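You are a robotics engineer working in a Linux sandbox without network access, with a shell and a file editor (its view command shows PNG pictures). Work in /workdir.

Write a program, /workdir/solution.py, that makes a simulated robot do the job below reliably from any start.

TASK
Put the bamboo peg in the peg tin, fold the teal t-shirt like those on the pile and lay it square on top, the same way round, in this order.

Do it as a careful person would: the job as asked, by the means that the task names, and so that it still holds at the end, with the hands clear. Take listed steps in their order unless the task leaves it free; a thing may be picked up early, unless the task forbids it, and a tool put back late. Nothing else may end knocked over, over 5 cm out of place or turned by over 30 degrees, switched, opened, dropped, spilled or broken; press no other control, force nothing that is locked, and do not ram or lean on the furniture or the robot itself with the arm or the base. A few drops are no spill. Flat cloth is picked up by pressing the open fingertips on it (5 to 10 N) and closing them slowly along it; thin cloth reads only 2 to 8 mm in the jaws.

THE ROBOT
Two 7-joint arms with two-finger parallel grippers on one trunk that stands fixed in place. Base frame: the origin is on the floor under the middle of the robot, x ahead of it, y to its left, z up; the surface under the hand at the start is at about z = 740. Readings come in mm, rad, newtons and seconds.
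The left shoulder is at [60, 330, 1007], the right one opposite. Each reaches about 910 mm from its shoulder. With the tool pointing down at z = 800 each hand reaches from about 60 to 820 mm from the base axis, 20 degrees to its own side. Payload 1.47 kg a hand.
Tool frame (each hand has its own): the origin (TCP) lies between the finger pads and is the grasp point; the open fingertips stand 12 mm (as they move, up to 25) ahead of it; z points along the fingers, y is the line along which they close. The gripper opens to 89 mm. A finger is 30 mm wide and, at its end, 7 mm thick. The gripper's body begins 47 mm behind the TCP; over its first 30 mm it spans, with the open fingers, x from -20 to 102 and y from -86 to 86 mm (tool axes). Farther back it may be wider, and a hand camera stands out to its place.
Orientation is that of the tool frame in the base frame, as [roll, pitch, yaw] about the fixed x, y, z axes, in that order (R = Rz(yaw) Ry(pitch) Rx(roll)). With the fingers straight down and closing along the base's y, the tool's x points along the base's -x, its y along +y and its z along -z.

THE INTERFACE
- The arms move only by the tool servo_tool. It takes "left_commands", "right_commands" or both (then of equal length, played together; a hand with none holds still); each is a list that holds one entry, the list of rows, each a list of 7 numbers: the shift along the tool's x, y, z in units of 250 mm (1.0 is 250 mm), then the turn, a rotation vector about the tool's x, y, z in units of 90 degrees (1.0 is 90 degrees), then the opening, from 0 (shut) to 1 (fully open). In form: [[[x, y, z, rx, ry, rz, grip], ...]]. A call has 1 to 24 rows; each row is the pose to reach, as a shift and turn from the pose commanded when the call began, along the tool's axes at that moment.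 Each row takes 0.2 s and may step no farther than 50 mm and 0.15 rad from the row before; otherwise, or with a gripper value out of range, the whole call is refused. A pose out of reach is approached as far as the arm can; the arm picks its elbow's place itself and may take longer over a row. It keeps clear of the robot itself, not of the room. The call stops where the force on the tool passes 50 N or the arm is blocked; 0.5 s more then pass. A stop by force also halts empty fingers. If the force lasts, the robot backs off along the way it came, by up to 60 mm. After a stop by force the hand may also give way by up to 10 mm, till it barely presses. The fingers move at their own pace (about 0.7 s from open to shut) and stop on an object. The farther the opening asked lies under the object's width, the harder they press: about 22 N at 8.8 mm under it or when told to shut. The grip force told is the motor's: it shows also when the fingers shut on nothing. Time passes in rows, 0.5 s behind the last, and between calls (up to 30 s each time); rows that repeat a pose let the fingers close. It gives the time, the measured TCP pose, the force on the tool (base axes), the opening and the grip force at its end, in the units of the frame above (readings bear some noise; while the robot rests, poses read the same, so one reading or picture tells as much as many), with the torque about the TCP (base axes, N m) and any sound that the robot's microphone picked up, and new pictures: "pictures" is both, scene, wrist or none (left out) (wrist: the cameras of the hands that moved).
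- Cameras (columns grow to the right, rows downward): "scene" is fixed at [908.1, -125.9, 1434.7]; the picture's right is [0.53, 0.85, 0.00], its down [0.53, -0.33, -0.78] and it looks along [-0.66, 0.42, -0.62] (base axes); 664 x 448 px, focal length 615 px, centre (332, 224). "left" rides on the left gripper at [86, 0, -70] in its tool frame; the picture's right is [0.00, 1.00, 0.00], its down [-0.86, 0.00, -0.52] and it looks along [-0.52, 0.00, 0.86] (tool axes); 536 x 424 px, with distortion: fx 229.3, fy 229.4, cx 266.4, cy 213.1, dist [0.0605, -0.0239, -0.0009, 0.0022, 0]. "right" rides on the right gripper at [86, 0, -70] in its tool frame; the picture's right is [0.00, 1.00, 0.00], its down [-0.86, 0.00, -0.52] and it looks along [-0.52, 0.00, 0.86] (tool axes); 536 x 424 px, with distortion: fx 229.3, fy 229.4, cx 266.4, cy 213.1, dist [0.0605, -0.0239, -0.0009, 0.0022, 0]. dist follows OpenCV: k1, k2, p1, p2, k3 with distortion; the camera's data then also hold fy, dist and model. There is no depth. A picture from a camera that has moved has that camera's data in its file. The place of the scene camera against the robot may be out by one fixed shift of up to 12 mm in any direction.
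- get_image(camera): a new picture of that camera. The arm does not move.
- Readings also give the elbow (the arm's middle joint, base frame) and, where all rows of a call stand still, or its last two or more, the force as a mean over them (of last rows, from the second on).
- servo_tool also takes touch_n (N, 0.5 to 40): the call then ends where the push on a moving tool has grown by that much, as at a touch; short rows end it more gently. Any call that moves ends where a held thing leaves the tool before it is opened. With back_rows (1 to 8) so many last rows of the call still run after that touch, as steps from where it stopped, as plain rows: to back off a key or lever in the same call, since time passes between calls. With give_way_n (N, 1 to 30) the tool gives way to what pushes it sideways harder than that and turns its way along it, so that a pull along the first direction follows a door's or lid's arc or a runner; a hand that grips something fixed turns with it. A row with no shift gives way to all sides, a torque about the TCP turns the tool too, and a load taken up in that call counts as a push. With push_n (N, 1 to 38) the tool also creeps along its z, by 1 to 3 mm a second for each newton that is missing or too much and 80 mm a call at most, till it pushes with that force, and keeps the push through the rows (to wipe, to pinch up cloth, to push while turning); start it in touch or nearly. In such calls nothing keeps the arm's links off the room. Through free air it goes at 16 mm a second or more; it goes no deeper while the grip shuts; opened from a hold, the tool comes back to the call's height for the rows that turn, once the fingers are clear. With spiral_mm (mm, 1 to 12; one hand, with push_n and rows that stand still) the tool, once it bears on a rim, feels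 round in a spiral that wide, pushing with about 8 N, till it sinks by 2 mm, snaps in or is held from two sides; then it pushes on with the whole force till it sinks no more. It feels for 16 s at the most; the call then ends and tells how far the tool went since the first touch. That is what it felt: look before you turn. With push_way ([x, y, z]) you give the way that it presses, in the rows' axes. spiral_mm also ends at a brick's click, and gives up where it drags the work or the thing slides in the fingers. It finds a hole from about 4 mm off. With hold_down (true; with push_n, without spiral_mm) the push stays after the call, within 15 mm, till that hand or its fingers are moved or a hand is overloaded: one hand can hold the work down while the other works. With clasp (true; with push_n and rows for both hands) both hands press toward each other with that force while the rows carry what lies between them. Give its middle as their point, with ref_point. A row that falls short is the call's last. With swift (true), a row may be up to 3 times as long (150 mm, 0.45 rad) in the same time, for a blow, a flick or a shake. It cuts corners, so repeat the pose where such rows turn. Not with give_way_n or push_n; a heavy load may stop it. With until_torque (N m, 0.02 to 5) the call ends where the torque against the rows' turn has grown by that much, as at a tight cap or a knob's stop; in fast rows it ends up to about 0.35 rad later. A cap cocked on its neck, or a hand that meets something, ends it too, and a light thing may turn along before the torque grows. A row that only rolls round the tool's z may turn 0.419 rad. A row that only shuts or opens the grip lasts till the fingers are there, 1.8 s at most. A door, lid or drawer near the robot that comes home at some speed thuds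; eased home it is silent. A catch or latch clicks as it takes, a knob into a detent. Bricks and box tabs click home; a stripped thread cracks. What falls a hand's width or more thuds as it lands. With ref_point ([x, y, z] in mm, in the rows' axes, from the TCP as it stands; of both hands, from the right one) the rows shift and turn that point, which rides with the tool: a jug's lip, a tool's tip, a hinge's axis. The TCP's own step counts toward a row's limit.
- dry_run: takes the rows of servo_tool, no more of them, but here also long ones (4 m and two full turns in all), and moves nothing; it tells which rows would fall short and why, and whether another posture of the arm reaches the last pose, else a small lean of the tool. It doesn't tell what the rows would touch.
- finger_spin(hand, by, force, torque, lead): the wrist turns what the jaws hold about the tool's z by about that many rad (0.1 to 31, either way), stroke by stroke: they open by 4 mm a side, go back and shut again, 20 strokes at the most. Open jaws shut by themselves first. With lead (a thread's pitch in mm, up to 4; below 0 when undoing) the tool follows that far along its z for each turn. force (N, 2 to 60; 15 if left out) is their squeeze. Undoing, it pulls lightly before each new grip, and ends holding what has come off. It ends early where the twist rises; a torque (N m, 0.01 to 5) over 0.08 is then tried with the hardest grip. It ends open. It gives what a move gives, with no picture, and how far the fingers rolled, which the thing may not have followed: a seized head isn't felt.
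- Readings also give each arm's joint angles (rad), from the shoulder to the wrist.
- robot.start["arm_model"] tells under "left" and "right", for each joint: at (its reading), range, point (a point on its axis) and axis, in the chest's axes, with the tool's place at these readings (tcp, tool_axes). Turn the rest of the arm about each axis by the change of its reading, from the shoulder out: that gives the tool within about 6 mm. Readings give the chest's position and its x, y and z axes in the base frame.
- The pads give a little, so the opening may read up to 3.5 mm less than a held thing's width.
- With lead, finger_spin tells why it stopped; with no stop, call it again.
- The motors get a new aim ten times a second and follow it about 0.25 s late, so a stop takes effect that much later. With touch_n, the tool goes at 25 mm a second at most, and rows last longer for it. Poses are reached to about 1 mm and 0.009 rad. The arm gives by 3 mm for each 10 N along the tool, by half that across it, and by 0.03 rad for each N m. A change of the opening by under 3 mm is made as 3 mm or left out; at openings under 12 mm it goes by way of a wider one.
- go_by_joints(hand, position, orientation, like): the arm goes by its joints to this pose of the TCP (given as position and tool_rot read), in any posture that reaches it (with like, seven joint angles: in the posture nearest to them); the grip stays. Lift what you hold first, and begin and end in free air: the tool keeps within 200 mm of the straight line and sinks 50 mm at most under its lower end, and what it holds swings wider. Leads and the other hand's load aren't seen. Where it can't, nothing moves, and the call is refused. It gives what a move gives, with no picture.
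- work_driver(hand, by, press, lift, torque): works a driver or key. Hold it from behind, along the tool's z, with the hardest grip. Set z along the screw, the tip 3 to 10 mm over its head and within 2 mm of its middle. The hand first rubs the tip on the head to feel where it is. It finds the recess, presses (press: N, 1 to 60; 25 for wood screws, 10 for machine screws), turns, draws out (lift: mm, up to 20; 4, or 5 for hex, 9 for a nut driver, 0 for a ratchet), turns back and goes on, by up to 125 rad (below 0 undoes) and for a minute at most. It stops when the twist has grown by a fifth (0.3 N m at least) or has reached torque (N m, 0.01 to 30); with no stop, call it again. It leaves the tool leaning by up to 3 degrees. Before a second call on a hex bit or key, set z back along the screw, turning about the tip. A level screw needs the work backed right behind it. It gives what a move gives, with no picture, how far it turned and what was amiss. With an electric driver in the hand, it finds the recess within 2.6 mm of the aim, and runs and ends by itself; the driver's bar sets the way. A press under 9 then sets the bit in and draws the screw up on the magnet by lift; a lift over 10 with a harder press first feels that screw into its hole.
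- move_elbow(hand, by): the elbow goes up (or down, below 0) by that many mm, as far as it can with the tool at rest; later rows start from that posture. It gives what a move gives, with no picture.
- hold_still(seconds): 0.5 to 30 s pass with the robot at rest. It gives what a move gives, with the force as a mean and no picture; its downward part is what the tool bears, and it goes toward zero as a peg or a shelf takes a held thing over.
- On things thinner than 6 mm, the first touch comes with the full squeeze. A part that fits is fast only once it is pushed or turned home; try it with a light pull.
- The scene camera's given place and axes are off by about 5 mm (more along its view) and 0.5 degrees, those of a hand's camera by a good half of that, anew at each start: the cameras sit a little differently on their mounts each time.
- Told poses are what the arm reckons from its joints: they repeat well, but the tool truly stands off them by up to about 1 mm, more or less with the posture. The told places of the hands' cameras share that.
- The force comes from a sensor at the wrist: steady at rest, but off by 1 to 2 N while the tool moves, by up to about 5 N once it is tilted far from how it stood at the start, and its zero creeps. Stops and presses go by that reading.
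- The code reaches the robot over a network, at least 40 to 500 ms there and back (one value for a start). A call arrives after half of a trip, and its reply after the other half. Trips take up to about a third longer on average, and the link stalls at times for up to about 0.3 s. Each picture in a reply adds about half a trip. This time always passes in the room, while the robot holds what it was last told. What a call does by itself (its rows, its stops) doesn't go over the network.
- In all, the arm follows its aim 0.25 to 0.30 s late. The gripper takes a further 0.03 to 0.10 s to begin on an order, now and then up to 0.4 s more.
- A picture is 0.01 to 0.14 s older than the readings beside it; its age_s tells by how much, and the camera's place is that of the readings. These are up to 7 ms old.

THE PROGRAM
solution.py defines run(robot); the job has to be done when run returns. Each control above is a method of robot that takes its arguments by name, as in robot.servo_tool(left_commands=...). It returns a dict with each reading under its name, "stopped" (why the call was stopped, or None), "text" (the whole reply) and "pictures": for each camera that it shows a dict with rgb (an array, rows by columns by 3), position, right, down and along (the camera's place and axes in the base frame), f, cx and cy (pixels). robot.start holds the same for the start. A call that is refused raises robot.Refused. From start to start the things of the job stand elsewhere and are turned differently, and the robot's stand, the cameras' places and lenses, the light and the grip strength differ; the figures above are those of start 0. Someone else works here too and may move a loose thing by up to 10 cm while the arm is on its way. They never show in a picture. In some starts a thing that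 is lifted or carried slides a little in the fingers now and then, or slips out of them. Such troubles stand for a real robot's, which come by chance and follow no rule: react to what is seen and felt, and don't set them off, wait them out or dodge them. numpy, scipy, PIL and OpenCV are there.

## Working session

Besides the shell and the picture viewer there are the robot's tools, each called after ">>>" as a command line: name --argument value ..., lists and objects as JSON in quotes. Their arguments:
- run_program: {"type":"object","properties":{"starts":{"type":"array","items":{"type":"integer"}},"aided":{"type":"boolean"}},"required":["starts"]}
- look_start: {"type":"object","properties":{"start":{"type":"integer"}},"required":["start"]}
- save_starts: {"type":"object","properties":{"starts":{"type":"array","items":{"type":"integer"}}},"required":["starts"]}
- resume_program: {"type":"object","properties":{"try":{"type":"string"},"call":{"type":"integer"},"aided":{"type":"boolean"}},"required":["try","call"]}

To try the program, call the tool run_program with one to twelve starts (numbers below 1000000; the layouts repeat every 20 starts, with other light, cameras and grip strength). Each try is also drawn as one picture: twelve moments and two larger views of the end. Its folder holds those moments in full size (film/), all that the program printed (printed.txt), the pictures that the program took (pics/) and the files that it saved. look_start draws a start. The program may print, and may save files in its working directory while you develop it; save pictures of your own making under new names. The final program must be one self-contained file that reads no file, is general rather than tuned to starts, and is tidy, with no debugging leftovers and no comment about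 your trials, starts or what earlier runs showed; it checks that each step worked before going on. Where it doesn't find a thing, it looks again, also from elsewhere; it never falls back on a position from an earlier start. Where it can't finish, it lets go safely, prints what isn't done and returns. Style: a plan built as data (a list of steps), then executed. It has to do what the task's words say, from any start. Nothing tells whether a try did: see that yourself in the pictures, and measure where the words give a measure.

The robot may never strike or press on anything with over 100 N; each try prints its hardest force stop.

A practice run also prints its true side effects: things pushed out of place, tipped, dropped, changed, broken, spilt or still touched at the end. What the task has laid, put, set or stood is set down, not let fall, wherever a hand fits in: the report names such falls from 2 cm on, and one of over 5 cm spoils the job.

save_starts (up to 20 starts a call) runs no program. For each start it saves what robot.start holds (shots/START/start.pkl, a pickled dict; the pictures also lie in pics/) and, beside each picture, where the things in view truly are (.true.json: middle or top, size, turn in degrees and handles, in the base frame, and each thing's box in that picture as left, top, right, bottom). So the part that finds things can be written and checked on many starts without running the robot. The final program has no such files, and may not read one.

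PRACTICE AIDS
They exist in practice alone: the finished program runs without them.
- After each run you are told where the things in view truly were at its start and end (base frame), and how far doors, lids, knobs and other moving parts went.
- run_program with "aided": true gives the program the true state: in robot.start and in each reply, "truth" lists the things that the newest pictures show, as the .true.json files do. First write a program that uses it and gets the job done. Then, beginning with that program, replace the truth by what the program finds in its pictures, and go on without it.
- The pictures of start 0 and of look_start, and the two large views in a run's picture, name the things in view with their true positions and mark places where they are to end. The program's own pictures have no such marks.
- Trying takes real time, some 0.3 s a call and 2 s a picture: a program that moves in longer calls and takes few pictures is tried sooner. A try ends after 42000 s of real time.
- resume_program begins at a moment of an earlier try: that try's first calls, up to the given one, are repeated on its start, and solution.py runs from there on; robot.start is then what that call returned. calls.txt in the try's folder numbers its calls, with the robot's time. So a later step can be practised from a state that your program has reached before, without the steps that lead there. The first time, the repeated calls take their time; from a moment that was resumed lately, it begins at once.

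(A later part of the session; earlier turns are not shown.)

```bash
cd /workdir; cat src/a_base.py
```

```text
"""Put the peg in its tin, then open out the teal t-shirt, fold it and lay it on the pile.

Lengths are in mm and angles in degrees. A spot is (x, y, angle) on the table; a point in a
spot's own axes is (s, t), with s along its angle and t to the left of that. The shirt's spot
lies at the top of its collar and points to the hem. A pose of a hand is (x, y, z, yaw,
lean x, lean y, opening): where the shut fingertips are, and how far they point off the vertical.
"""
import itertools
from collections import namedtuple

import cv2
import numpy as np
from scipy import ndimage, optimize
from scipy.spatial.transform import Rotation

TABLE = 740.0
PEG, TIN, PILE, BOARD = (80, 17, 16), (124, 89, 40), (224, 182, 20), (260, 210, 9)
PILE_TOP = TABLE + 51
PACKET_LENGTH, PACKET_WIDTH = 226.0, 186.0

SEAM, HEM, CUFF = 163.0, 428.0, np.array([110.0, 253.0])
HALF_SHIRT = np.array([(13, 0), (10, 30), (0, 52), (9, 64), (28, 110), (56, 165), CUFF,
                       (200, 207), (183, SEAM), (HEM, SEAM), (HEM, 0)])
SHIRT = np.vstack([HALF_SHIRT, HALF_SHIRT[-2:0:-1] * [1, -1]])
DROOPING = np.c_[SHIRT[:, 0], SHIRT[:, 1].clip(-205, 205)]
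# The shirt laid down by a cuff and the opposite hem corner, from the middle of that diagonal.
DIAGONAL = np.array([(-45, -280), (70, -280), (175, -230), (235, -135), (270, 85), (180, 115),
                     (150, 85), (-35, 250), (-50, 100)])

HANDS = ("left", "right")
SIDE = {"left": 1, "right": -1}
SHOULDER = {hand: np.array([60.0, 330.0 * SIDE[hand], 1007.0]) for hand in HANDS}
TIP, WRIST, FULL_OPENING = 24.5, 235.0, 89.0
FINGERS_DOWN = np.diag([-1.0, 1.0, -1.0])
CLEAR_ROWS = 238  # the fingers show below this row of a hand's picture

CELL, CORNER = 2.0, np.array([150.0, -700.0])
GRID = np.dstack(np.meshgrid(np.arange(CORNER[0], 900, CELL), np.arange(CORNER[1], 640, CELL),
                             indexing="ij"))


class Setback(Exception):
    """A step has not worked."""


class Missed(Setback):
    """A grip came up empty, with nothing else disturbed."""


# ---------------------------------------------------------------- plane geometry

def unit(degrees):
    return np.array([np.cos(np.radians(degrees)), np.sin(np.radians(degrees))])


def angle_of(v):
    return np.degrees(np.arctan2(v[1], v[0]))


def wrap(degrees, near=0.0, period=360.0):
    return near + (degrees - near + period / 2) % period - period / 2


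def distance(a, b):
    return np.linalg.norm(np.subtract(a[:2], b[:2]))


def place(spot, st):
    st = np.asarray(st, float)
    return spot[:2] + st[..., :1] * unit(spot[2]) + st[..., 1:] * unit(spot[2] + 90)


def local(spot, xy):
    d = np.asarray(xy) - spot[:2]
    return np.stack([d @ unit(spot[2]), d @ unit(spot[2] + 90)], -1)


def rectangle(spot, size, grow=0.0):
    return place(spot, np.array([(1, 1), (1, -1), (-1, -1), (-1, 1)]) * (np.array(size[:2]) / 2 + grow))


def gap(spot, size, xy):
    """How far the points lie outside a rectangle (below zero: inside it)."""
    out = np.abs(local(spot, xy)) - np.array(size[:2]) / 2
    return np.linalg.norm(np.maximum(out, 0), axis=-1) + np.minimum(out.max(-1), 0)


def dense(polygon, step):
    loop = np.vstack([polygon, polygon[:1]])
    length = np.r_[0, np.cumsum(np.linalg.norm(np.diff(loop, axis=0), axis=1))]
    at = np.arange(0, length[-1], step)
    return np.c_[np.interp(at, length, loop[:, 0]), np.interp(at, length, loop[:, 1])]


def farthest(points, direction):
    """Middle of the points that lie farthest in a direction."""
    reach = points @ direction
    return points[reach > reach.max() - 4].mean(0)


def simplex_search(cost, start, steps, **options):
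    options["initial_simplex"] = np.vstack([start, start + np.diag(steps)])
    found = optimize.minimize(cost, start, method="Nelder-Mead", options=dict(xatol=0.3, **options))
    return found.fun, found.x


# ---------------------------------------------------------------- cameras and top views

def project(picture, points):
    d = np.asarray(points, float) - picture["position"]
    depth = d @ picture["along"]
    x, y = (d @ picture[axis] / np.maximum(depth, 1) for axis in ("right", "down"))
    k1, k2, p1, p2, k3 = picture["dist"]
    r2 = x * x + y * y
    scale = 1 + r2 * (k1 + r2 * (k2 + r2 * k3))
    u = picture["f"] * (x * scale + 2 * p1 * x * y + p2 * (r2 + 2 * x * x)) + picture["cx"]
    v = picture["fy"] * (y * scale + p1 * (r2 + 2 * y * y) + 2 * p2 * x * y) + picture["cy"]
    ahead = (depth > 1) & (r2 < 3)
    return np.where(ahead, u, -1e4), np.where(ahead, v, -1e4)


def rays(picture, pixels):
    lens = np.array([[picture["f"], 0, picture["cx"]], [0, picture["fy"], picture["cy"]], [0, 0, 1]])
    flat = cv2.undistortPoints(np.asarray(pixels, float).reshape(-1, 1, 2), lens,
                               np.asarray(picture["dist"], float))[:, 0]
    d = flat[:, :1] * picture["right"] + flat[:, 1:] * picture["down"] + picture["along"]
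    return d / np.linalg.norm(d, axis=1, keepdims=True)


def crossing(origins, directions):
    """The largest miss of some rays from the point nearest to them all, and that point."""
    across = [np.eye(3) - np.outer(d, d) for d in directions]
    point = np.linalg.lstsq(sum(across), sum(a @ o for a, o in zip(across, origins)), rcond=None)[0]
    return max(np.linalg.norm(a @ (point - o)) for a, o in zip(across, origins)), point


def from_above(picture, image, z):
    """An image of that picture laid on the grid at height z, and the cells that it shows."""
    u, v = project(picture, np.dstack([GRID, np.full(GRID.shape[:2], z)]))
    shown = (u > 1) & (u < image.shape[1] - 2) & (v > 1) & (v < CLEAR_ROWS)
    return cv2.remap(image, u.astype("f4"), v.astype("f4"), cv2.INTER_LINEAR), shown


def mosaic(pictures, z):
    rgb, least = np.zeros(GRID.shape[:2] + (3,), np.float32), np.full(GRID.shape[:2], np.inf)
    for picture in pictures:
        top, shown = from_above(picture, picture["rgb"], z)
        slant = np.linalg.norm(GRID - picture["position"][:2], axis=-1)
        better = shown & (slant < least)
        rgb[better], least[better] = top[better], slant[better]
    return rgb, np.isfinite(least)


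def colour_gains(picture):
    """Gains that give the table's wood one standard colour, whatever the camera's cast."""
    top, shown = from_above(picture, picture["rgb"], TABLE)
    colours = top[shown & (GRID[..., 0] > 250)].astype(float)
    return np.array([165, 117, 75]) / np.median(colours[colours[:, 0] > 1.1 * colours[:, 1]], axis=0)


def channels(rgb, blur):
    return np.moveaxis(cv2.GaussianBlur(rgb.astype(np.float32), (0, 0), blur), -1, 0)


def cells_in(polygon):
    corners = np.round((polygon - CORNER)[:, ::-1] / CELL * 8).astype(np.int32)
    return cv2.fillPoly(np.zeros(GRID.shape[:2], np.uint8), [corners], 1, shift=3) > 0


def blobs(mask, least_area):
    labels, _ = ndimage.label(mask)
    areas = np.bincount(labels.ravel()) * CELL ** 2
    return [labels == i for i in np.nonzero(areas > least_area)[0] if i]


def borders(mask):
    found = cv2.findContours(mask.astype(np.uint8), cv2.RETR_EXTERNAL, cv2.CHAIN_APPROX_NONE)[0]
    return [ndimage.gaussian_filter1d(b[:, 0].astype(float), 1.1, axis=0, mode="wrap") for b in found]


def outline(mask):
    return max(borders(mask), key=len)[:, ::-1] * CELL + CORNER


# ---------------------------------------------------------------- finding things

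def tealness(rgb):
    r, g, b = channels(rgb, 0.8)
    return (np.minimum(g, 1.2 * b) - r) / (r + g + b + 60)


def teal_mask(rgb):
    teal = tealness(rgb)
    labels, _ = ndimage.label(teal > 0.02)
    cores = np.unique(labels[ndimage.binary_erosion(teal > 0.10)])
    return np.isin(labels, cores[cores > 0]) & ndimage.binary_dilation(teal > 0.05, iterations=2)


def pale_mask(rgb, teal):
    r, _, b = np.moveaxis(rgb.astype(np.float32), -1, 0)
    return (b > 0.72 * r) & (r > 1.6 * np.median(r[teal])) & ~teal


def cloth_mask(rgb):
    """Teal cloth together with the print on it."""
    teal = teal_mask(rgb)
    if not teal.any():
        return teal
    printed = pale_mask(rgb, teal) & ndimage.binary_closing(teal, iterations=10)
    return ndimage.binary_opening(ndimage.binary_fill_holes(teal | printed))


def print_on(rgb, cloth):
    """The points of the white print that show on this cloth in a top view."""
    return GRID[pale_mask(rgb, teal_mask(rgb)) & ndimage.binary_erosion(cloth, iterations=3)]


def yellow_mask(rgb):
    r, g, b = channels(rgb, 1.0) + 5
    tone = np.log(g / b) - 0.8 * np.log(r / g)
    wood = np.median(tone[(r > 1.1 * g) & (g > 35)])
    return ndimage.binary_opening((tone > wood + 0.3) & (r > 0.95 * g) & (g > 25))


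def bounding_box(mask):
    middle, size, turn = cv2.minAreaRect(GRID[mask].astype(np.float32))
    return np.array([*middle, turn + 90 * (size[1] > size[0])])


def nearest_view(pictures, spot):
    return min(pictures, key=lambda p: distance(p["position"] + 300 * p["along"], spot))


def fit_box(picture, mask, spot, size, base=TABLE):
    """The share of a blob that an upright box misses where it covers it best, and that spot."""
    def filled(points, shift=0):
        blank = np.zeros((CLEAR_ROWS, mask.shape[1]), np.uint8)
        return cv2.fillConvexPoly(blank, cv2.convexHull(points), 1, shift=shift) > 0

    def shadow(at):
        u, v = project(picture, [(*xy, z) for xy in rectangle(at, size) for z in (base, base + size[2])])
        return filled(np.round(np.c_[u, v] * 8).astype(np.int32), 3)

    labels, _ = ndimage.label(mask[:CLEAR_ROWS])
    under = labels[shadow(spot) & (labels > 0)]
    if not len(under):
        return 1.0, spot
    blob = filled(cv2.findNonZero((labels == np.bincount(under).argmax()).astype(np.uint8)))
    for step in (10, 3):
        miss, spot = simplex_search(lambda at: (shadow(at) ^ blob).sum() / blob.sum(), spot, [step] * 3, fatol=1e-3)
    return miss, spot


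def best_fit(fits):
    miss, spot = min(fits, key=lambda fit: fit[0], default=(1.0, None))
    return np.array([*spot[:2], wrap(spot[2])]) if miss < 0.22 else None


def find_tin(pictures):
    fits = []
    for blob in blobs(yellow_mask(mosaic(pictures, TABLE + 25)[0]), 3000):
        spot = bounding_box(blob)
        picture = nearest_view(pictures, spot)
        fits += [fit_box(picture, yellow_mask(picture["rgb"]), spot + [0, 0, turn], TIN) for turn in (0, 90)]
    return best_fit(fits)


def find_pile(pictures):
    """The spot of the pile's top shirt, pointing from its print to its collar."""
    rgb, fits = mosaic(pictures, PILE_TOP - 3)[0], []
    for blob in blobs(cloth_mask(rgb), 25000):
        spot, white = bounding_box(blob), print_on(rgb, blob)
        if len(white) * CELL ** 2 > 1000:
            spot[2] = max(spot[2] + 90 * np.arange(4), key=lambda a: unit(a) @ (spot[:2] - white.mean(0)))
            picture = nearest_view(pictures, spot)
            fits.append(fit_box(picture, cloth_mask(picture["rgb"]), spot, PILE, PILE_TOP - 25))
    return best_fit(fits)


def find_peg(pictures, z=TABLE + 12):
    """The spot of the bar of the peg's size that is darkest against all around it."""
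    rgb, shown = mosaic(pictures, z)
    hidden = ~shown | (tealness(rgb) > 0.04) | (GRID[..., 0] < 195)
    light = np.where(hidden, 0, np.log(rgb[..., 0] + 12)).astype(np.float32)
    window = np.moveaxis(np.mgrid[-28:29, -28:29] * CELL, 0, -1)

    def mean(image, turn, middle, half_size):
        patch = (abs(local(np.array([0, 0, turn]), window) - middle) < half_size).all(-1).astype(np.float32)
        return cv2.filter2D(image, -1, patch / patch.sum())

    found = []
    for turn in range(0, 180, 10):
        bar = np.max([mean(light, turn, (s, 0), (7, 6)) for s in (-30, -15, 15, 30)], axis=0)
        around = np.min([mean(light, turn, (s, t), (18, 3)) for s in (-20, 20) for t in (-18, 18)]
                        + [mean(light, turn, (s, 0), (3, 7)) for s in (-49, 49)], axis=0)
        contrast = np.where(mean(hidden.astype(np.float32), turn, (0, 0), (40, 8)) > 0.01, 0, around - bar)
        cell = np.unravel_index(contrast.argmax(), contrast.shape)
        found.append((contrast[cell], (around[cell] + bar[cell]) / 2, np.array([*GRID[cell], turn])))
    contrast, threshold, spot = max(found, key=lambda f: f[0])
    if contrast < 0.15:
        return None
    points = GRID[cells_in(rectangle(spot, PEG, 7)) & (light < threshold)]
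    axis = np.linalg.eigh(np.cov(points.T))[1][:, 1]
    along = (points - points.mean(0)) @ axis
    return np.array([*(points.mean(0) + axis * (along.min() + along.max()) / 2), angle_of(axis)])


def find_shirt(pictures, pile, z=TABLE + 5):
    """Footprint of the loose shirt: the cells that every picture of them takes for cloth."""
    cloth, shown_once = ~cells_in(rectangle(pile, PILE, 14)), False
    for picture in pictures:
        top, shown = from_above(picture, cloth_mask(picture["rgb"][:CLEAR_ROWS + 4]).astype(np.float32), z)
        cloth, shown_once = cloth & ((top > 0.5) | ~shown), shown_once | shown
    return max(blobs(ndimage.binary_opening(cloth & shown_once, iterations=2), 4000), key=np.sum, default=None)


def loose_ends(mask):
    """Tips of a footprint, each with the way into the cloth; the most prominent comes first."""
    edge, span = dense(outline(mask), 3.0), 12
    inward = ndimage.uniform_filter1d(edge, 2 * span + 1, axis=0, mode="wrap") - edge
    sharpness = np.linalg.norm(inward, axis=1)
    inward /= sharpness[:, None] + 1e-6
    convex = ndimage.map_coordinates(mask, ((edge + 8 * inward - CORNER) / CELL).T, order=0)
    peaks = sharpness == ndimage.maximum_filter1d(sharpness, span + 1, mode="wrap")
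    offset = edge - GRID[mask].mean(0)
    merit = np.linalg.norm(offset, axis=1) + 4 * sharpness - 0.2 * offset[:, 1]
    return [(edge[i], inward[i]) for i in np.argsort(-merit) if convex[i] and peaks[i] and sharpness[i] > 5]


def hanging_tips(picture, top):
    """Rays to the downward tips of the cloth that hangs from a point, the lowest first."""
    r, g, b = channels(picture["rgb"][:CLEAR_ROWS + 12], 0.8)
    cloth = ndimage.binary_opening((g > r + 1) & (g > 0.92 * b) & (r < 140))
    normal, tips = np.r_[top[:2] - picture["position"][:2], 0], []
    for border in borders(cloth):
        d = rays(picture, border)
        points = picture["position"] + d * (normal @ normal / (d @ normal))[:, None]
        z = points[:, 2]
        lowest = (z == ndimage.minimum_filter1d(z, 31, mode="wrap")) & (border[:, 1] < CLEAR_ROWS + 6)
        if len(border) > 40:
            tips += [(z[i], d[i]) for i in np.nonzero(lowest)[0]
                     if z[i] > top[2] - 560 and distance(points[i], top) < 190]
    return [d for _, d in sorted(tips, key=lambda tip: tip[0])[:5]]


def find_hanging_corner(pictures, top):
    """The lowest tip that all pictures agree on; of two about as low, the one nearer to the robot."""
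    origins = [picture["position"] for picture in pictures]
    matches = [crossing(origins, match) for match in itertools.product(*(hanging_tips(p, top) for p in pictures))]
    found = [(miss, tip) for miss, tip in matches if miss < 9 and distance(tip, top) < 140]
    return min(found, key=lambda f: f[1] @ [0.3, 0, 1] + 2 * f[0], default=(0, None))[1]


def find_collar(mask, chest):
    """The notch in a footprint that lies above the chest: its spot, and the outline on both sides of it."""
    edge, found = dense(outline(mask), 2.0), []
    hull = np.sort(cv2.convexHull(edge.astype(np.float32), returnPoints=False)[:, 0])
    for first, last in zip(hull, np.roll(hull, -1)):
        loop, count = np.roll(edge, -first, axis=0), (last - first) % len(edge)
        chord = loop[count] - loop[0]
        spot = np.r_[loop[0] + chord / 2, angle_of(chord) + 90]
        spot[2] += 180 * (local(spot, edge.mean(0))[0] < 0)
        depth, miss = local(spot, loop[:count + 1])[:, 0].max(), distance(place(spot, (158, 0)), chest)
        if 70 < np.linalg.norm(chord) < 130 and depth > 6 and miss < 70:
            sides = sorted([loop[::-1], loop[count:]], key=lambda side: local(spot, side[0])[1])
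            found.append((miss - 8 * min(depth, 10), spot, sides))
    return min(found, key=lambda f: f[0], default=(0, None, None))[1:]


def find_cuff(st):
    """The tip of the sleeve on the left of a footprint that is given in the shirt's axes."""
    return farthest(st[st[:, 0] < 215], unit(90))


def side_edges(st, rows):
    """The right and left edges of a footprint, given in a spot's axes, at these values of s."""
    bands = [st[abs(st[:, 0] - s) < 5, 1] for s in rows]
    if not all(map(len, bands)):
        raise Setback("the shirt is not as long as it should be")
    return np.array([(band.min(), band.max()) for band in bands]).T


def aligned(spot, points, rows, t):
    """The spot moved onto the straight line through (rows, t), at the near end of the points."""
    slope, offset = np.polyfit(rows, t, 1)
    line = np.r_[place(spot, (0, offset)), spot[2] + np.degrees(np.arctan(slope))]
    return np.r_[place(line, (local(line, points)[:, 0].min(), 0)), line[2]]


# ---------------------------------------------------------------- moving the arms

def pose(xy, z, yaw, lean=(0, 0), opening=0.0):
    return np.array([*xy[:2], z, yaw, *lean, opening], float)


def changed(q, shift=(0, 0), rise=0.0, z=None, yaw=None, lean=None, opening=None):
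    return pose(q[:2] + shift, (q[2] if z is None else z) + rise, q[3] if yaw is None else yaw,
                q[4:6] if lean is None else lean, q[6] if opening is None else opening)


def leaning(lean):
    return Rotation.from_rotvec([lean[1], -lean[0], 0], degrees=True).as_matrix()


def tool_frame(q):
    axes = leaning(q[4:6]) @ Rotation.from_euler("z", q[3], degrees=True).as_matrix() @ FINGERS_DOWN
    return q[:3] - TIP * axes[:, 2], axes


def bearing(hand, xy):
    return angle_of(np.asarray(xy[:2]) - SHOULDER[hand][:2])


def easy_yaw(hand, xy, yaw, period=180.0):
    """Of the yaws that come to the same, the one that turns the last joint least."""
    return wrap(yaw, bearing(hand, xy) - 180, period)


def within_reach(hand, q):
    """The pose, leant as far as it takes to keep the wrist at a workable distance from the shoulder."""
    outward = unit(bearing(hand, q))
    for _ in range(75):
        reach = np.linalg.norm(q[:3] - WRIST * tool_frame(q)[1][:, 2] - SHOULDER[hand])
        if 280 <= reach <= 678:
            break
        q = changed(q, lean=q[4:6] + outward * np.sign(reach - 500))
    return q


def tip_shortfall(opening):
    """How much less far the fingertips reach at this opening than when they are shut."""
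    return TIP - np.interp(opening * FULL_OPENING, [0, 22, 44, 67, 89], [24.5, 25.3, 23.7, 19.5, 12.2])


class Arms:
    """Both arms, moved along lists of poses, and their cameras."""

    def __init__(self, robot):
        self.robot, self.gains = robot, {}
        self.pose = {hand: pose((0, 0), 0, -180, opening=1.0) for hand in HANDS}
        self.read(robot.start)

    def read(self, reply):
        self.reply = reply
        for hand, last in self.pose.items():
            tcp, axes = self.tool(hand)
            fingers = axes[:, 2]
            lean = unit(angle_of(fingers)) * np.degrees(np.arccos(np.clip(-fingers[2], -1, 1)))
            yaw = wrap(angle_of((leaning(lean).T @ axes @ FINGERS_DOWN)[:, 0]), last[3])
            tips = tcp + TIP * fingers
            self.pose[hand] = pose(tips, tips[2], yaw, lean, last[6])

    def tool(self, hand):
        return (np.array(self.reply[hand + "_position"], float),
                Rotation.from_euler("xyz", self.reply[hand + "_tool_rot"]).as_matrix())

    def width(self, hand):
        return self.reply[hand + "_grip_width"]

    def holds(self, hand):
        return self.pose[hand][6] == 0 and self.width(hand) > 0.8

    def picture(self, hand):
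        picture = self.robot.get_image(camera=hand)["pictures"][hand]
        if hand not in self.gains:
            self.gains[hand] = colour_gains(picture)
        return {**picture, "rgb": (picture["rgb"] * self.gains[hand]).clip(0, 255).astype(np.uint8)}

    def rows_to(self, goals, step):
        """Steps from where the hands are through the goals, each short enough for one row."""
        def short(a, b):
            (p, axes), (p2, axes2) = tool_frame(a), tool_frame(b)
            return (np.linalg.norm(p2 - p) <= step and abs(b - a)[3:6].max() < 12
                    and np.trace(axes.T @ axes2) > 1 + 2 * unit(8)[0])

        rows, at = [], self.pose
        for goal in goals:
            for count in itertools.count(1):
                lines = {hand: np.linspace(at[hand], goal[hand], count + 1) for hand in goal}
                if all(short(a, b) for line in lines.values() for a, b in zip(line, line[1:])):
                    break
            rows += [{hand: changed(lines[hand][i + 1], opening=goal[hand][6]) for hand in goal} for i in range(count)]
            at = goal
        return rows

    def play(self, rows, options):
        for hand in rows[0]:
            tcp, axes = self.tool(hand)
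            commands = []
            for row in rows:
                p, turned = tool_frame(row[hand])
                turn = Rotation.from_matrix(axes.T @ turned).as_rotvec(degrees=True)
                commands.append(np.r_[axes.T @ (p - tcp) / 250, turn / 90, row[hand][6]].tolist())
            options = {**options, hand + "_commands": [commands]}
        reply = self.robot.servo_tool(**options)
        self.pose.update(rows[-1])
        self.read(reply)

    def move(self, ways, step=48.0, **options):
        """Take the hands together through their lists of poses; False if a touch has ended that."""
        ways = {hand: [within_reach(hand, q) for q in way] for hand, way in ways.items()}
        goals = [{hand: way[min(i, len(way) - 1)] for hand, way in ways.items()}
                 for i in range(max(map(len, ways.values())))]
        for _ in range(8):
            rows = self.rows_to(goals, step)
            self.play(rows[:24], options)
            if self.reply["stopped"] and "touch_n" in options:
                return False
            if self.reply["stopped"]:
                raise Setback(self.reply["stopped"])
            short = any(np.linalg.norm((self.pose[hand] - q)[:3]) > 15 for hand, q in rows[:24][-1].items())
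            goals = rows[:24][-1:] * int(short) + rows[24:]
            if not goals:
                return True
        raise Setback("an arm cannot get there")

    def by_joints(self, hand, q):
        """Go to a pose in free air so as to arrive with the elbow up."""
        tcp, axes = tool_frame(q)
        towards = bearing(hand, q)
        like = np.radians([-SIDE[hand] * towards, 5, 0, 100, 0, 75, SIDE[hand] * (q[3] + 180 - towards)])
        reply = self.robot.go_by_joints(hand=hand, position=tcp.tolist(), like=like.tolist(),
                                        orientation=Rotation.from_matrix(axes).as_euler("xyz").tolist())
        self.pose[hand] = changed(q, opening=self.pose[hand][6])
        self.read(reply)

    def hover(self, places, z):
        """Hold hands over these places, fingers down and cameras ahead."""
        goals = {hand: within_reach(hand, pose(xy, z, -180, opening=float(not self.holds(hand))))
                 for hand, xy in places.items()}
        try:
            self.move({hand: [changed(self.pose[hand], z=max(self.pose[hand][2], 860)), q] for hand, q in goals.items()})
        except Setback:
            pass
        for hand, q in goals.items():
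            if np.linalg.norm((self.pose[hand] - q)[:4]) > 20 or abs(self.reply[hand + "_joint angles"][2]) > 0.8:
                self.by_joints(hand, q)

    def look(self, places, z=1190.0):
        self.hover(places, z)
        return [self.picture(hand) for hand in places]

    def feel_down(self, goals, force):
        """Lower the hands gently; gives how far above their goals a touch has stopped them."""
        if self.move({hand: [q] for hand, q in goals.items()}, step=12, touch_n=force):
            return 0.0
        return min(self.pose[hand][2] - q[2] for hand, q in goals.items())

    def pinch(self, grips):
        """Press the open fingertips on cloth and close them along it.

        For each hand: its open pose at the table, and the way to the finger that is to stay put.
        """
        self.move({hand: [changed(self.pose[hand], z=max(self.pose[hand][2], 860), opening=q[6]),
                          changed(q, z=850), changed(q, rise=62)] for hand, (q, _) in grips.items()})
        if self.feel_down({hand: changed(q, rise=6) for hand, (q, _) in grips.items()}, 10) > 14:
            raise Setback("something is in the way of the fingers")
        ways = {}
        for hand, (q, anchor) in grips.items():
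            travel = np.asarray(anchor, float) * q[6] * 42
            q = changed(q, z=max(q[2], self.pose[hand][2] - 9))
            ways[hand] = [changed(q, rise=-tip_shortfall(q[6]))] * 2
            ways[hand] += [changed(q, travel * (1 - left), -tip_shortfall(q[6] * left), opening=q[6] * max(left - 0.25, 0))
                           for left in (1, 0.75, 0.5, 0.25, 0, 0)]
        self.move(ways)
        if not all(map(self.holds, grips)):
            self.release({hand: (0, 0) for hand in HANDS if self.pose[hand][6] == 0})
            raise Missed("the fingers have shut on nothing")

    def carry(self, ways, step=48.0):
        """Move hands that hold something, and make sure that they still do."""
        self.move(ways, step)
        if not all(map(self.holds, ways)):
            raise Setback("it has slipped from the fingers")

    def follow(self, stations, step=48.0):
        """Carry with both hands through stations, each of which gives a pose for either hand."""
        self.carry({hand: [station[hand] for station in stations] for hand in HANDS}, step)

    def release(self, sweeps, opening=0.4):
        """Open the fingers while they sweep aside, which lays the held edge flat, and rise."""
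        self.move({hand: [changed(self.pose[hand], np.multiply(sweep, share), rise, opening=opening)
                          for share, rise in ((0.15, 0), (0.3, 0), (0.6, 1), (0.9, 8), (1, 40), (1, 80))]
                   for hand, sweep in sweeps.items()})
```

```bash
cd /workdir; cat src/b_steps.py
```

```text
# ---------------------------------------------------------------- the job

LOOKOUTS = [{"left": (470, 330), "right": (470, -230)}, {"left": (540, 150), "right": (520, -420)},
            {"left": (390, 380), "right": (420, 0)}]
HANGING_FROM = np.array([430.0, -10.0, 1470.0])
NIP = 0.45  # opening with which flat cloth is pinched
TAB = 19.0  # how far from the middle of that opening the cloth leaves the shut fingers
FROM_COLLAR = 86.0
GATHER, LAY_YAW, LAY_SHAPE = 0, 70, DROOPING
FOLD_LINE = (99.0, 82.0)  # its distance from the middle line at the collar and at the hem
CUFF_HELD = np.array([112.0, 222.0])
FLAP = {1: (20, 14), -1: (20, 14)}
HALF_APEX = 0.45
PACKET_NIP, PACKET_BITE, PACKET_SPREAD = 0.6, 38.0, 55.0


class Job:
    """The arms, and what is known so far of the things on the table."""

    def __init__(self, robot):
        self.arms = Arms(robot)
        self.tin = self.pile = self.shirt = self.footprint = self.resting_place = None
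        self.grips, self.span, self.peg_taken = {}, 0.0, False

    def search(self, name, find):
        """Look from one place after another till a thing is found."""
        for places in LOOKOUTS:
            found = find(self.arms.look(places, 1170))
            if found is not None:
                return found
        raise Setback(f"the {name} is not in sight")

    def see_shirt(self, middle, z=TABLE + 5):
        """Take the footprint of the shirt that lies about here; gives its points and those of its print."""
        x = min(middle[0] + 60, 525)
        pictures = self.arms.look({"left": (x, np.clip(middle[1] + 150, 150, 340)),
                                   "right": (x, min(middle[1] - 150, -100))})
        self.footprint = find_shirt(pictures, self.pile, z)
        if self.footprint is None:
            raise Setback("the shirt is not where it was laid")
        return GRID[self.footprint], print_on(mosaic(pictures, z)[0], self.footprint)

    def free_spot(self, shape, wanted, spots):
        """The spot nearest to the wanted one at which a shape keeps clear of the tin and the pile."""
        edge = dense(shape, 14.0)
        area = np.vstack([edge + share * (edge.mean(0) - edge) for share in (0, 0.25, 0.5, 0.75)])

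        def cost(spot):
            points = place(spot, area)
            crowding = (2 * max(35 - gap(self.tin, TIN, points).min(), 0) ** 2
                        + max(25 - gap(self.pile, BOARD, points).min(), 0) ** 2)
            return crowding + abs(spot - wanted) @ [2, 0.5, 8]

        return min((np.array(spot, float) for spot in itertools.product(*spots)), key=cost)

    def let_go(self):
        """Set down whatever is held, open the fingers and lift the hands clear."""
        arms = self.arms
        bearer = max(filter(arms.holds, HANDS), key=lambda hand: arms.pose[hand][2], default=None)
        for hand in sorted(HANDS, key=lambda hand: hand == bearer):
            if hand == bearer:
                q = arms.pose[hand]
                above = pose(self.resting_place, max(q[2], 860), easy_yaw(hand, self.resting_place, q[3], 90))
                arms.move({hand: [changed(q, z=above[2]), above, changed(above, z=TABLE + 70)]})
                arms.feel_down({hand: changed(above, z=TABLE + 4)}, 4)
            arms.move({hand: [changed(arms.pose[hand], opening=0.35)] * 2})
            arms.hover({hand: LOOKOUTS[0][hand]}, 1170)


def find_things(job):
    for hand, xy in LOOKOUTS[0].items():
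        job.arms.by_joints(hand, pose(xy, 1170, -180))
    job.tin, job.pile = job.search("tin", find_tin), job.search("pile", find_pile)


def take_peg(job):
    arms, peg = job.arms, job.search("peg", find_peg)
    for _ in range(4):
        arms.move({"left": [pose(peg, TABLE + 130, easy_yaw("left", peg, peg[2]), opening=0.6)]})
        expected, peg = peg, find_peg([arms.picture("left")])
        if peg is None:
            raise Setback("the peg is no longer there")
        if distance(peg, expected) < 15:
            break
    q = pose(peg, TABLE + 3, wrap(peg[2], arms.pose["left"][3], 180), opening=0.4)
    arms.move({"left": [changed(q, rise=90), changed(q, rise=50)]})
    if arms.feel_down({"left": q}, 5) > 5:
        raise Setback("something is in the way of the fingers")
    arms.move({"left": [changed(q, opening=0)] * 2})
    job.resting_place = peg
    if not 8 < arms.width("left") < 26:
        raise Setback("the peg is not between the fingers")
    job.peg_taken = True
    arms.carry({"left": [changed(q, rise=50, opening=0)]})


def lower_peg_into_tin(job):
    arms = job.arms
    for _ in range(4):
        expected = job.tin
        arms.carry({"left": [pose(expected, TABLE + 53, easy_yaw("left", expected, expected[2]))]})
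        job.tin = find_tin([arms.picture("left")])
        if job.tin is None:
            job.tin = job.search("tin", find_tin)
        elif distance(job.tin, expected) < 20:
            break
    q = pose(job.tin, TABLE + 53, wrap(job.tin[2], arms.pose["left"][3], 180))
    arms.carry({"left": [q]})
    if arms.feel_down({"left": changed(q, z=TABLE + 4)}, 4) > 15:
        raise Setback("the peg does not go down into the tin")
    q = changed(arms.pose["left"], opening=0.34)
    arms.move({"left": [q, q, changed(q, z=TABLE + 60)]})


def peg_is_in_tin(job):
    arms = job.arms
    q = pose(job.tin, TABLE + 160, easy_yaw("left", job.tin, job.tin[2]), opening=1.0)
    arms.move({"left": [changed(arms.pose["left"], z=q[2]), q]})
    peg = find_peg([arms.picture("left")], TABLE + 16)
    return peg is not None and gap(job.tin, TIN, peg[:2]) < -10


def put_peg_in_tin(job):
    if job.peg_taken and peg_is_in_tin(job):
        return
    take_peg(job)
    lower_peg_into_tin(job)
    if not peg_is_in_tin(job):
        raise Setback("the peg does not show in the tin")


def watching_pose(x, y, z):
    """The left hand, level and pointing at the hanging shirt, with its camera underneath."""
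    return pose((x, y), z, -90, (0, -86), 0.8)


def lift_by_loose_end(job):
    arms, top = job.arms, HANGING_FROM
    job.resting_place = np.array([400, (job.tin[1] + job.pile[1]) / 2 + 30])
    ends = loose_ends(job.search("shirt", lambda pictures: find_shirt(pictures, job.pile)))
    if not ends:
        raise Setback("the shirt shows no end to take")
    tip, inward = ends[0]
    yaw = easy_yaw("right", tip, angle_of(inward), 360)
    arms.move({"left": [pose((430, 330), 1100, -135, opening=1.0), watching_pose(350, 270, 1020)],
               "right": [pose(tip, 950, yaw, opening=1.0)]})
    close_up = find_shirt([arms.picture("right")], job.pile)
    nearby = [end for end, _ in loose_ends(close_up) if distance(end, tip) < 25] if close_up is not None else []
    if not nearby:
        raise Setback("the shirt has been moved")
    xy = min(nearby, key=lambda end: distance(end, tip)) + 19 * inward
    arms.pinch({"right": (pose(xy, TABLE, yaw, opening=0.55), (0, 0))})
    turn = -90 - yaw
    arms.carry({"right": [pose(xy, 980, yaw), pose(top, 1200, yaw + 0.4 * turn, (0, 15)),
                          pose(top, 1380, yaw + 0.95 * turn, (0, 50))] + [pose(top, top[2], -90, (0, 80))] * 7})


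def catch_hanging_corner(job):
    arms, top = job.arms, HANGING_FROM
    for back, z in ((0, 1020), (30, 980), (60, 1040)):
        pictures = []
        for x, up in ((335, 0), (525, 0), (430, 50)):
            arms.move({"left": [watching_pose(x, 230 + back, z + up)]})
            pictures.append(arms.picture("left"))
        corner = find_hanging_corner(pictures, top)
        if corner is None:
            continue
        held = corner + 12 * (top - corner) / np.linalg.norm(top - corner)
        q = pose(held - [0, 15, 0], held[2] - 4, -90, (0, -75), 0.8)
        below = [changed(q, (0, 170), -45), changed(q, rise=-50), changed(q, rise=-25), q]
        arms.move({"left": below + [changed(q, rise=0.3 * i, opening=0.8 * (i < 2)) for i in range(1, 6)]})
        if arms.holds("left"):
            job.span = np.linalg.norm(top - held)
            return
        arms.move({"left": [q, q] + below[::-1]})
    raise Setback("the hanging corner could not be caught")


def spread_along_diagonal(job):
    arms = job.arms
    spot = job.free_spot(DIAGONAL, (370, 50, 0), (range(270, 411, 20), range(-60, 260, 10), range(-20, 21, 5)))
    start = dict(arms.pose)
    middle = (start["left"][:3] + start["right"][:3]) / 2
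    ways = {hand: [] for hand in HANDS}
    for hand, slant in (("left", -12), ("right", 40)):
        side = SIDE[hand]
        for share in (0.25, 0.5, 0.75, 1):
            up, across = unit(90 * share)
            p = middle + (np.r_[place(spot, (130, 0)), 1150] - middle) * share - [0, 0, 50 * up * across]
            p += side * (job.span - 25) / 2 * np.r_[across * unit(spot[2] + 90), -up]
            ways[hand].append(pose(p, p[2], -90 + spot[2] * share, (0, start[hand][5] * (1 - share) + slant * share)))
        for s, z, slant in ((295, 1070, 28), (290, 980, 20), (155, 838, 10), (0, 762, 5)):
            lean = unit(spot[2] + 90) * slant * (-0.4 if side > 0 else 1)
            ways[hand].append(pose(place(spot, (s, side * (job.span / 2 - 3))), z, -90 + spot[2], lean))
    arms.carry(ways)
    arms.release({hand: unit(spot[2] + 90) * 14 * SIDE[hand] for hand in HANDS}, NIP)
    job.shirt = spot


def find_shoulders(job):
    """Check that the print and the collar have come into view, and choose grips beside the collar."""
    _, white = job.see_shirt(place(job.shirt, (115, 0)))
    collar, sides = find_collar(job.footprint, white.mean(0)) if len(white) > 150 else (None, None)
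    if collar is None or abs(wrap(collar[2] - 180)) > 75:
        raise Setback("the shirt has not come open face up")
    job.grips = {hand: side[int(FROM_COLLAR / 2)] + 5 * unit(collar[2]) for hand, side in zip(HANDS, sides)}
    job.collar = collar


def lay_face_down(job):
    """Hang the shirt by its shoulders and trail it toward the robot, which lays it out on its face."""
    arms, facing = job.arms, wrap(job.collar[2] - 180)
    spot = job.free_spot(LAY_SHAPE, (235, 10, 0), (range(215, 256, 10), range(-60, 260, 8), range(-8, 13, 4)))
    arms.pinch({hand: (pose(xy, TABLE - 0.5, facing - 180 + 90 * SIDE[hand] + 12 * (hand == "right"), opening=NIP), -unit(facing))
                for hand, xy in job.grips.items()})
    left, right = (arms.pose[hand][:2] for hand in HANDS)
    half, start = distance(left, right) / 2 + 2, np.r_[(left + right) / 2, angle_of(left - right) - 90]
    held = 24 + 0.42 * FROM_COLLAR
    hanging = HEM - held + 15

    def station(at, height, slant):
        return {hand: pose(place(at, (0, SIDE[hand] * half)), TABLE + height, at[2] - 180 + LAY_YAW * SIDE[hand],
                           slant * unit(at[2])) for hand in HANDS}

    def along(s):
        return np.r_[place(spot, (held + s, 0)), spot[2]]

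    over, top = along(250), hanging + 45
    arms.follow([station(start, 120, 0), station(0.7 * start + 0.3 * over, 300, 5), station(0.3 * start + 0.7 * over, top, 15)]
                + [station(along(445), top, 32)] * 4)
    arms.follow([station(along(s), height, slant) for s, height, slant in
                 ((435, hanging + 10, 32), (385, hanging - 25, 28), (300, hanging - 85, 24), (170, 200, 18), (70, 85, 12), (0, 10, 8))])
    if GATHER:
        half -= GATHER
        arms.follow([station(along(0), 20, 8)], 20)
    inward = (half - 68) * unit(spot[2] + 90)
    arms.release({hand: -48 * unit(spot[2]) - SIDE[hand] * inward for hand in HANDS})
    job.shirt = spot


def find_outline(job):
    """Check that the shirt lies flat on its face, and take its middle line."""
    points, white = job.see_shirt(place(job.shirt, (215, 0)))
    collar, _ = find_collar(job.footprint, place(job.shirt, (158, 0)))
    st = local(job.shirt, points)
    right, left = side_edges(st, np.linspace(260, 370, 8))
    neck = place(job.shirt, (0, 0)) if collar is None else collar[:2]
    job.shirt = np.r_[neck, angle_of(place(job.shirt, (315, np.mean(left + right) / 2)) - neck)]
    job.points = points
    if len(white) > 100 or np.mean(left - right) < 2 * SEAM - 70:
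        raise Setback("the shirt does not lie flat on its face")


def free_sleeves(job):
    """Draw the shoulders up and in, so that a tucked sleeve unrolls."""
    arms, spot = job.arms, job.shirt
    grips, ways = {}, {}
    for hand, side in SIDE.items():
        st, inward = local(spot, job.points) * [1, side], -side * unit(spot[2] + 90)
        xy = place(spot, (st[abs(st[:, 1] - 150) < 4, 0].min() + 14, side * 150))
        grips[hand] = pose(xy, TABLE - 0.5, spot[2] - 180, opening=NIP), inward
        ways[hand] = [pose(xy + (TAB + way) * inward, TABLE + z, spot[2] - 180) for way, z in ((0, 70), (15, 50), (25, 22))]
    arms.pinch(grips)
    arms.carry(ways, 20)
    arms.release({hand: (0, 0) for hand in HANDS}, 0.3)


def find_sleeves(job):
    job.points, _ = job.see_shirt(place(job.shirt, (215, 0)))


def draw_out_sleeves(job):
    arms, spot = job.arms, job.shirt
    grips, ways = {}, {}
    for hand, side in SIDE.items():
        at = find_cuff(local(spot, job.points) * [1, side]) - [0, 8]
        grips[hand] = pose(place(spot, at * [1, side]), TABLE - 0.5, spot[2] - 180, opening=NIP), -side * unit(spot[2] + 90)
        ways[hand] = [pose(place(spot, (CUFF_HELD + [0, t]) * [1, side]), TABLE + z, spot[2] - 180 + 10 * side)
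                      for t, z in ((-20, 30), (0, 20), (4, 9))]
    arms.pinch(grips)
    arms.carry(ways, 20)
    arms.release({hand: 24 * side * unit(spot[2] + 90) for hand, side in SIDE.items()})


def find_outline_again(job):
    find_outline(job)


def fold_side(job, hem_hand):
    """Fold one side onto the back: its own hand takes the hem corner, the other hand the cuff."""
    arms, spot, side = job.arms, job.shirt, SIDE[hem_hand]
    st, outward = local(spot, job.points) * [1, side], side * unit(spot[2] + 90)
    sweep, last = FLAP[side]
    grips, arcs = {}, {}
    for hand in HANDS:
        if hand == hem_hand:
            at = farthest(st, unit(45)) - [16, 4]
            (s, t), loft, ahead = at - [0, TAB], 1.2, 0
        else:
            at = find_cuff(st) + [4, -8]
            (s, t), loft, ahead = CUFF_HELD, 0.68, 22
        grips[hand] = (pose(place(spot, at * [1, side]), TABLE - 0.5 + ahead / 4.5, spot[2] - 180, ahead * unit(spot[2]), NIP),
                       -outward)
        middle = np.interp(s, (0, HEM), FOLD_LINE) + 4
        arcs[hand] = []
        for turn in np.linspace(24, 180, 11):
            out, up = unit(turn)
            share = (1 - out) / 2
            height = 5 + ahead / 4.5 + loft * (t - middle) * up + (last - 5) * share
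            arcs[hand].append(pose(place(spot, (s, side * (middle + (t - middle) * out))), TABLE + height, spot[2] - 180,
                                   ahead * (1 - share) * unit(spot[2]) + (ahead * up / 2 + 12 * share) * outward))
    for hand in sorted(HANDS, key=lambda hand: hand == hem_hand):
        arms.pinch({hand: grips[hand]})
    arms.carry(arcs)
    arms.release({hand: -(sweep if hand == hem_hand else 32) * outward for hand in HANDS}, 0.3)


def fold_left_side(job):
    fold_side(job, "left")


def check_left_side(job):
    job.points, _ = job.see_shirt(place(job.shirt, (215, 0)))
    right, left = side_edges(local(job.shirt, job.points), np.linspace(60, 380, 24))
    if left.max() > PACKET_WIDTH / 2 + 90:
        raise Setback("the side has not stayed folded")


def fold_right_side(job):
    fold_side(job, "right")


def find_hem(job):
    """Check that the shirt is now a straight strip, and find the middle of its hem."""
    points, _ = job.see_shirt(place(job.shirt, (215, 0)), TABLE + 8)
    st = local(job.shirt, points)
    rows = np.linspace(st[:, 0].min() + 45, st[:, 0].max() - 20, 24)
    right, left = side_edges(st, rows)
    job.shirt = aligned(job.shirt, points, rows[:16], (left + right)[:16] / 2)
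    st = local(job.shirt, points)
    end = np.percentile(st[:, 0], 99.3)
    job.hem = np.array([end, side_edges(st, [end - 35, end - 20]).mean()])
    if np.max(left - right) > PACKET_WIDTH + 90:
        raise Setback("the sides are not folded in evenly")


def fold_in_half(job):
    arms, spot, (end, middle) = job.arms, job.shirt, job.hem
    along, across = unit(spot[2]), unit(spot[2] + 90)
    yaws = {hand: spot[2] - 180 + 80 * SIDE[hand] for hand in HANDS}
    arms.pinch({hand: (pose(place(spot, (end - 8, middle + 55 * SIDE[hand])), TABLE + 2, yaws[hand],
                            -10 * SIDE[hand] * across, 0.5), -along) for hand in HANDS})
    start, stop = end - 29, 2 * (PACKET_LENGTH + 6) - end + 29
    ways = {hand: [] for hand in HANDS}
    for hand, turn in itertools.product(HANDS, np.linspace(15, 180, 12)):
        share = (1 - unit(turn)[0]) / 2
        xy = place(spot, (start + (stop - start) * share, middle * (1 - share) + 55 * SIDE[hand]))
        z = TABLE + 4 + 24 * share + HALF_APEX * (start - stop) * unit(turn)[1]
        ways[hand].append(pose(xy, z, yaws[hand], 6 * share * along - 10 * SIDE[hand] * across))
    arms.carry(ways)
    arms.release({hand: -28 * along for hand in HANDS})


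def find_packet(job):
    """Check the size of the packet, find the middle of its fold and see once more where the pile is."""
    points, _ = job.see_shirt(place(job.shirt, (150, 0)), TABLE + 12)
    st = local(job.shirt, points)
    near, far = st[:, 0].min(), np.percentile(st[:, 0], 99)
    job.fold, job.length = np.array([far, side_edges(st, [far - 50, far - 35, far - 20]).mean()]), far - near
    if abs(job.length - PACKET_LENGTH) > 60:
        raise Setback("the packet is not of the pile's size")
    pile = find_pile(job.arms.look({"right": job.pile[:2] + [20, 0]}, 1080))
    job.pile = job.search("pile", find_pile) if pile is None else pile


def holding_fold(spot, s, t, z, slant=0, opening=0.0):
    """Both hands side by side on the packet's fold, their wrists leaning apart and clear of the trunk."""
    poses = {}
    for hand, side in SIDE.items():
        xy = place(spot, (s, t + side * PACKET_SPREAD))
        yaw = np.clip(spot[2] + 85 * side, bearing(hand, xy) - 145, bearing(hand, xy) + 145) - 180
        lean = min(slant, (xy[0] - 265) / 4) * unit(spot[2]) - 10 * side * unit(spot[2] + 90)
        poses[hand] = pose(xy, z, yaw, lean, opening)
    return poses


def trailing_onto_pile(pile, length):
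    """The stations from which the hanging packet is laid on the pile, the first high above it."""
    hanging, end = length - PACKET_BITE + 15, PACKET_BITE - 18 - length / 2
    reachable = max(s for s in range(0, 200, 4) if distance(place(pile, (s, PACKET_SPREAD)), SHOULDER["left"]) < 905 or not s)
    stations = [holding_fold(pile, min(end + hanging + 40, reachable), 0, PILE_TOP + hanging + 20)] * 4
    for laid, slope, slack in ((0.05, 90, 28), (0.27, 80, 22), (0.52, 65, 14), (0.77, 45, 4), (1, 0, 0)):
        out, up = unit(slope) * hanging * (1 - laid)
        s = min(end + slack + hanging * (1 - laid) - out, reachable - 50 * laid)
        stations.append(holding_fold(pile, s, 0, PILE_TOP + up + 14 * laid, 20 * laid))
    return stations


def lay_on_pile(job):
    """Lift the packet by its fold and trail it onto the pile, collar first, which turns it face up."""
    arms, spot, (far, middle) = job.arms, job.shirt, job.fold
    grips = holding_fold(spot, far + PACKET_NIP * FULL_OPENING / 2 - PACKET_BITE, middle, TABLE + 5, -8, PACKET_NIP)
    arms.pinch({hand: (q, -unit(spot[2])) for hand, q in grips.items()})
    hanging = job.length - PACKET_BITE + 15
    arms.follow([holding_fold(spot, far - PACKET_BITE - hanging * back, middle, TABLE + hanging * up + extra) for back, up, extra in
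                 ((0.15, 0.5, 0), (0.45, 0.87, 0), (0.65, 1, 0), (0.65, 1, PILE_TOP - TABLE + 20))], 35)
    stations = trailing_onto_pile(job.pile, job.length)
    arms.follow(stations[:4], 35)
    arms.follow(stations[4:], 35)
    arms.release({hand: -22 * unit(job.pile[2]) for hand in HANDS}, 0.5)


def check_pile(job):
    job.arms.look({"left": (470, 200), "right": job.pile[:2] + [20, 0]}, 1080)


Step = namedtuple("Step", "name action back_to")
OPEN_OUT = lift_by_loose_end
PLAN = [
    Step("find the tin and the pile", find_things, find_things),
    Step("put the peg in the tin", put_peg_in_tin, put_peg_in_tin),
    Step("lift the shirt by a loose end", lift_by_loose_end, OPEN_OUT),
    Step("catch the opposite corner", catch_hanging_corner, OPEN_OUT),
    Step("spread the shirt", spread_along_diagonal, OPEN_OUT),
    Step("find its shoulders", find_shoulders, OPEN_OUT),
    Step("lay it on its face", lay_face_down, OPEN_OUT),
    Step("find its outline", find_outline, OPEN_OUT),
    Step("fold the left side in", fold_left_side, OPEN_OUT),
    Step("check that fold", check_left_side, OPEN_OUT),
    Step("fold the right side in", fold_right_side, OPEN_OUT),
    Step("find its hem", find_hem, OPEN_OUT),
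    Step("fold it in half", fold_in_half, OPEN_OUT),
    Step("find the packet", find_packet, OPEN_OUT),
    Step("lay it on the pile", lay_on_pile, OPEN_OUT),
    Step("check the pile", check_pile, OPEN_OUT),
]
MOST_SETBACKS = 8


def run(robot):
    job, actions, index, setbacks = Job(robot), [step.action for step in PLAN], 0, 0
    while index < len(PLAN):
        step = PLAN[index]
        try:
            step.action(job)
            index += 1
        except (Setback, robot.Refused) as trouble:
            print(f"Could not {step.name}: {trouble}")
            job.let_go()
            setbacks += 1
            if setbacks > MOST_SETBACKS:
                print("Not done: " + "; ".join(step.name for step in PLAN[index:]))
                return
            measured_before = isinstance(trouble, Missed) and step.action is not OPEN_OUT
            index = index - 1 if measured_before else actions.index(step.back_to)
```

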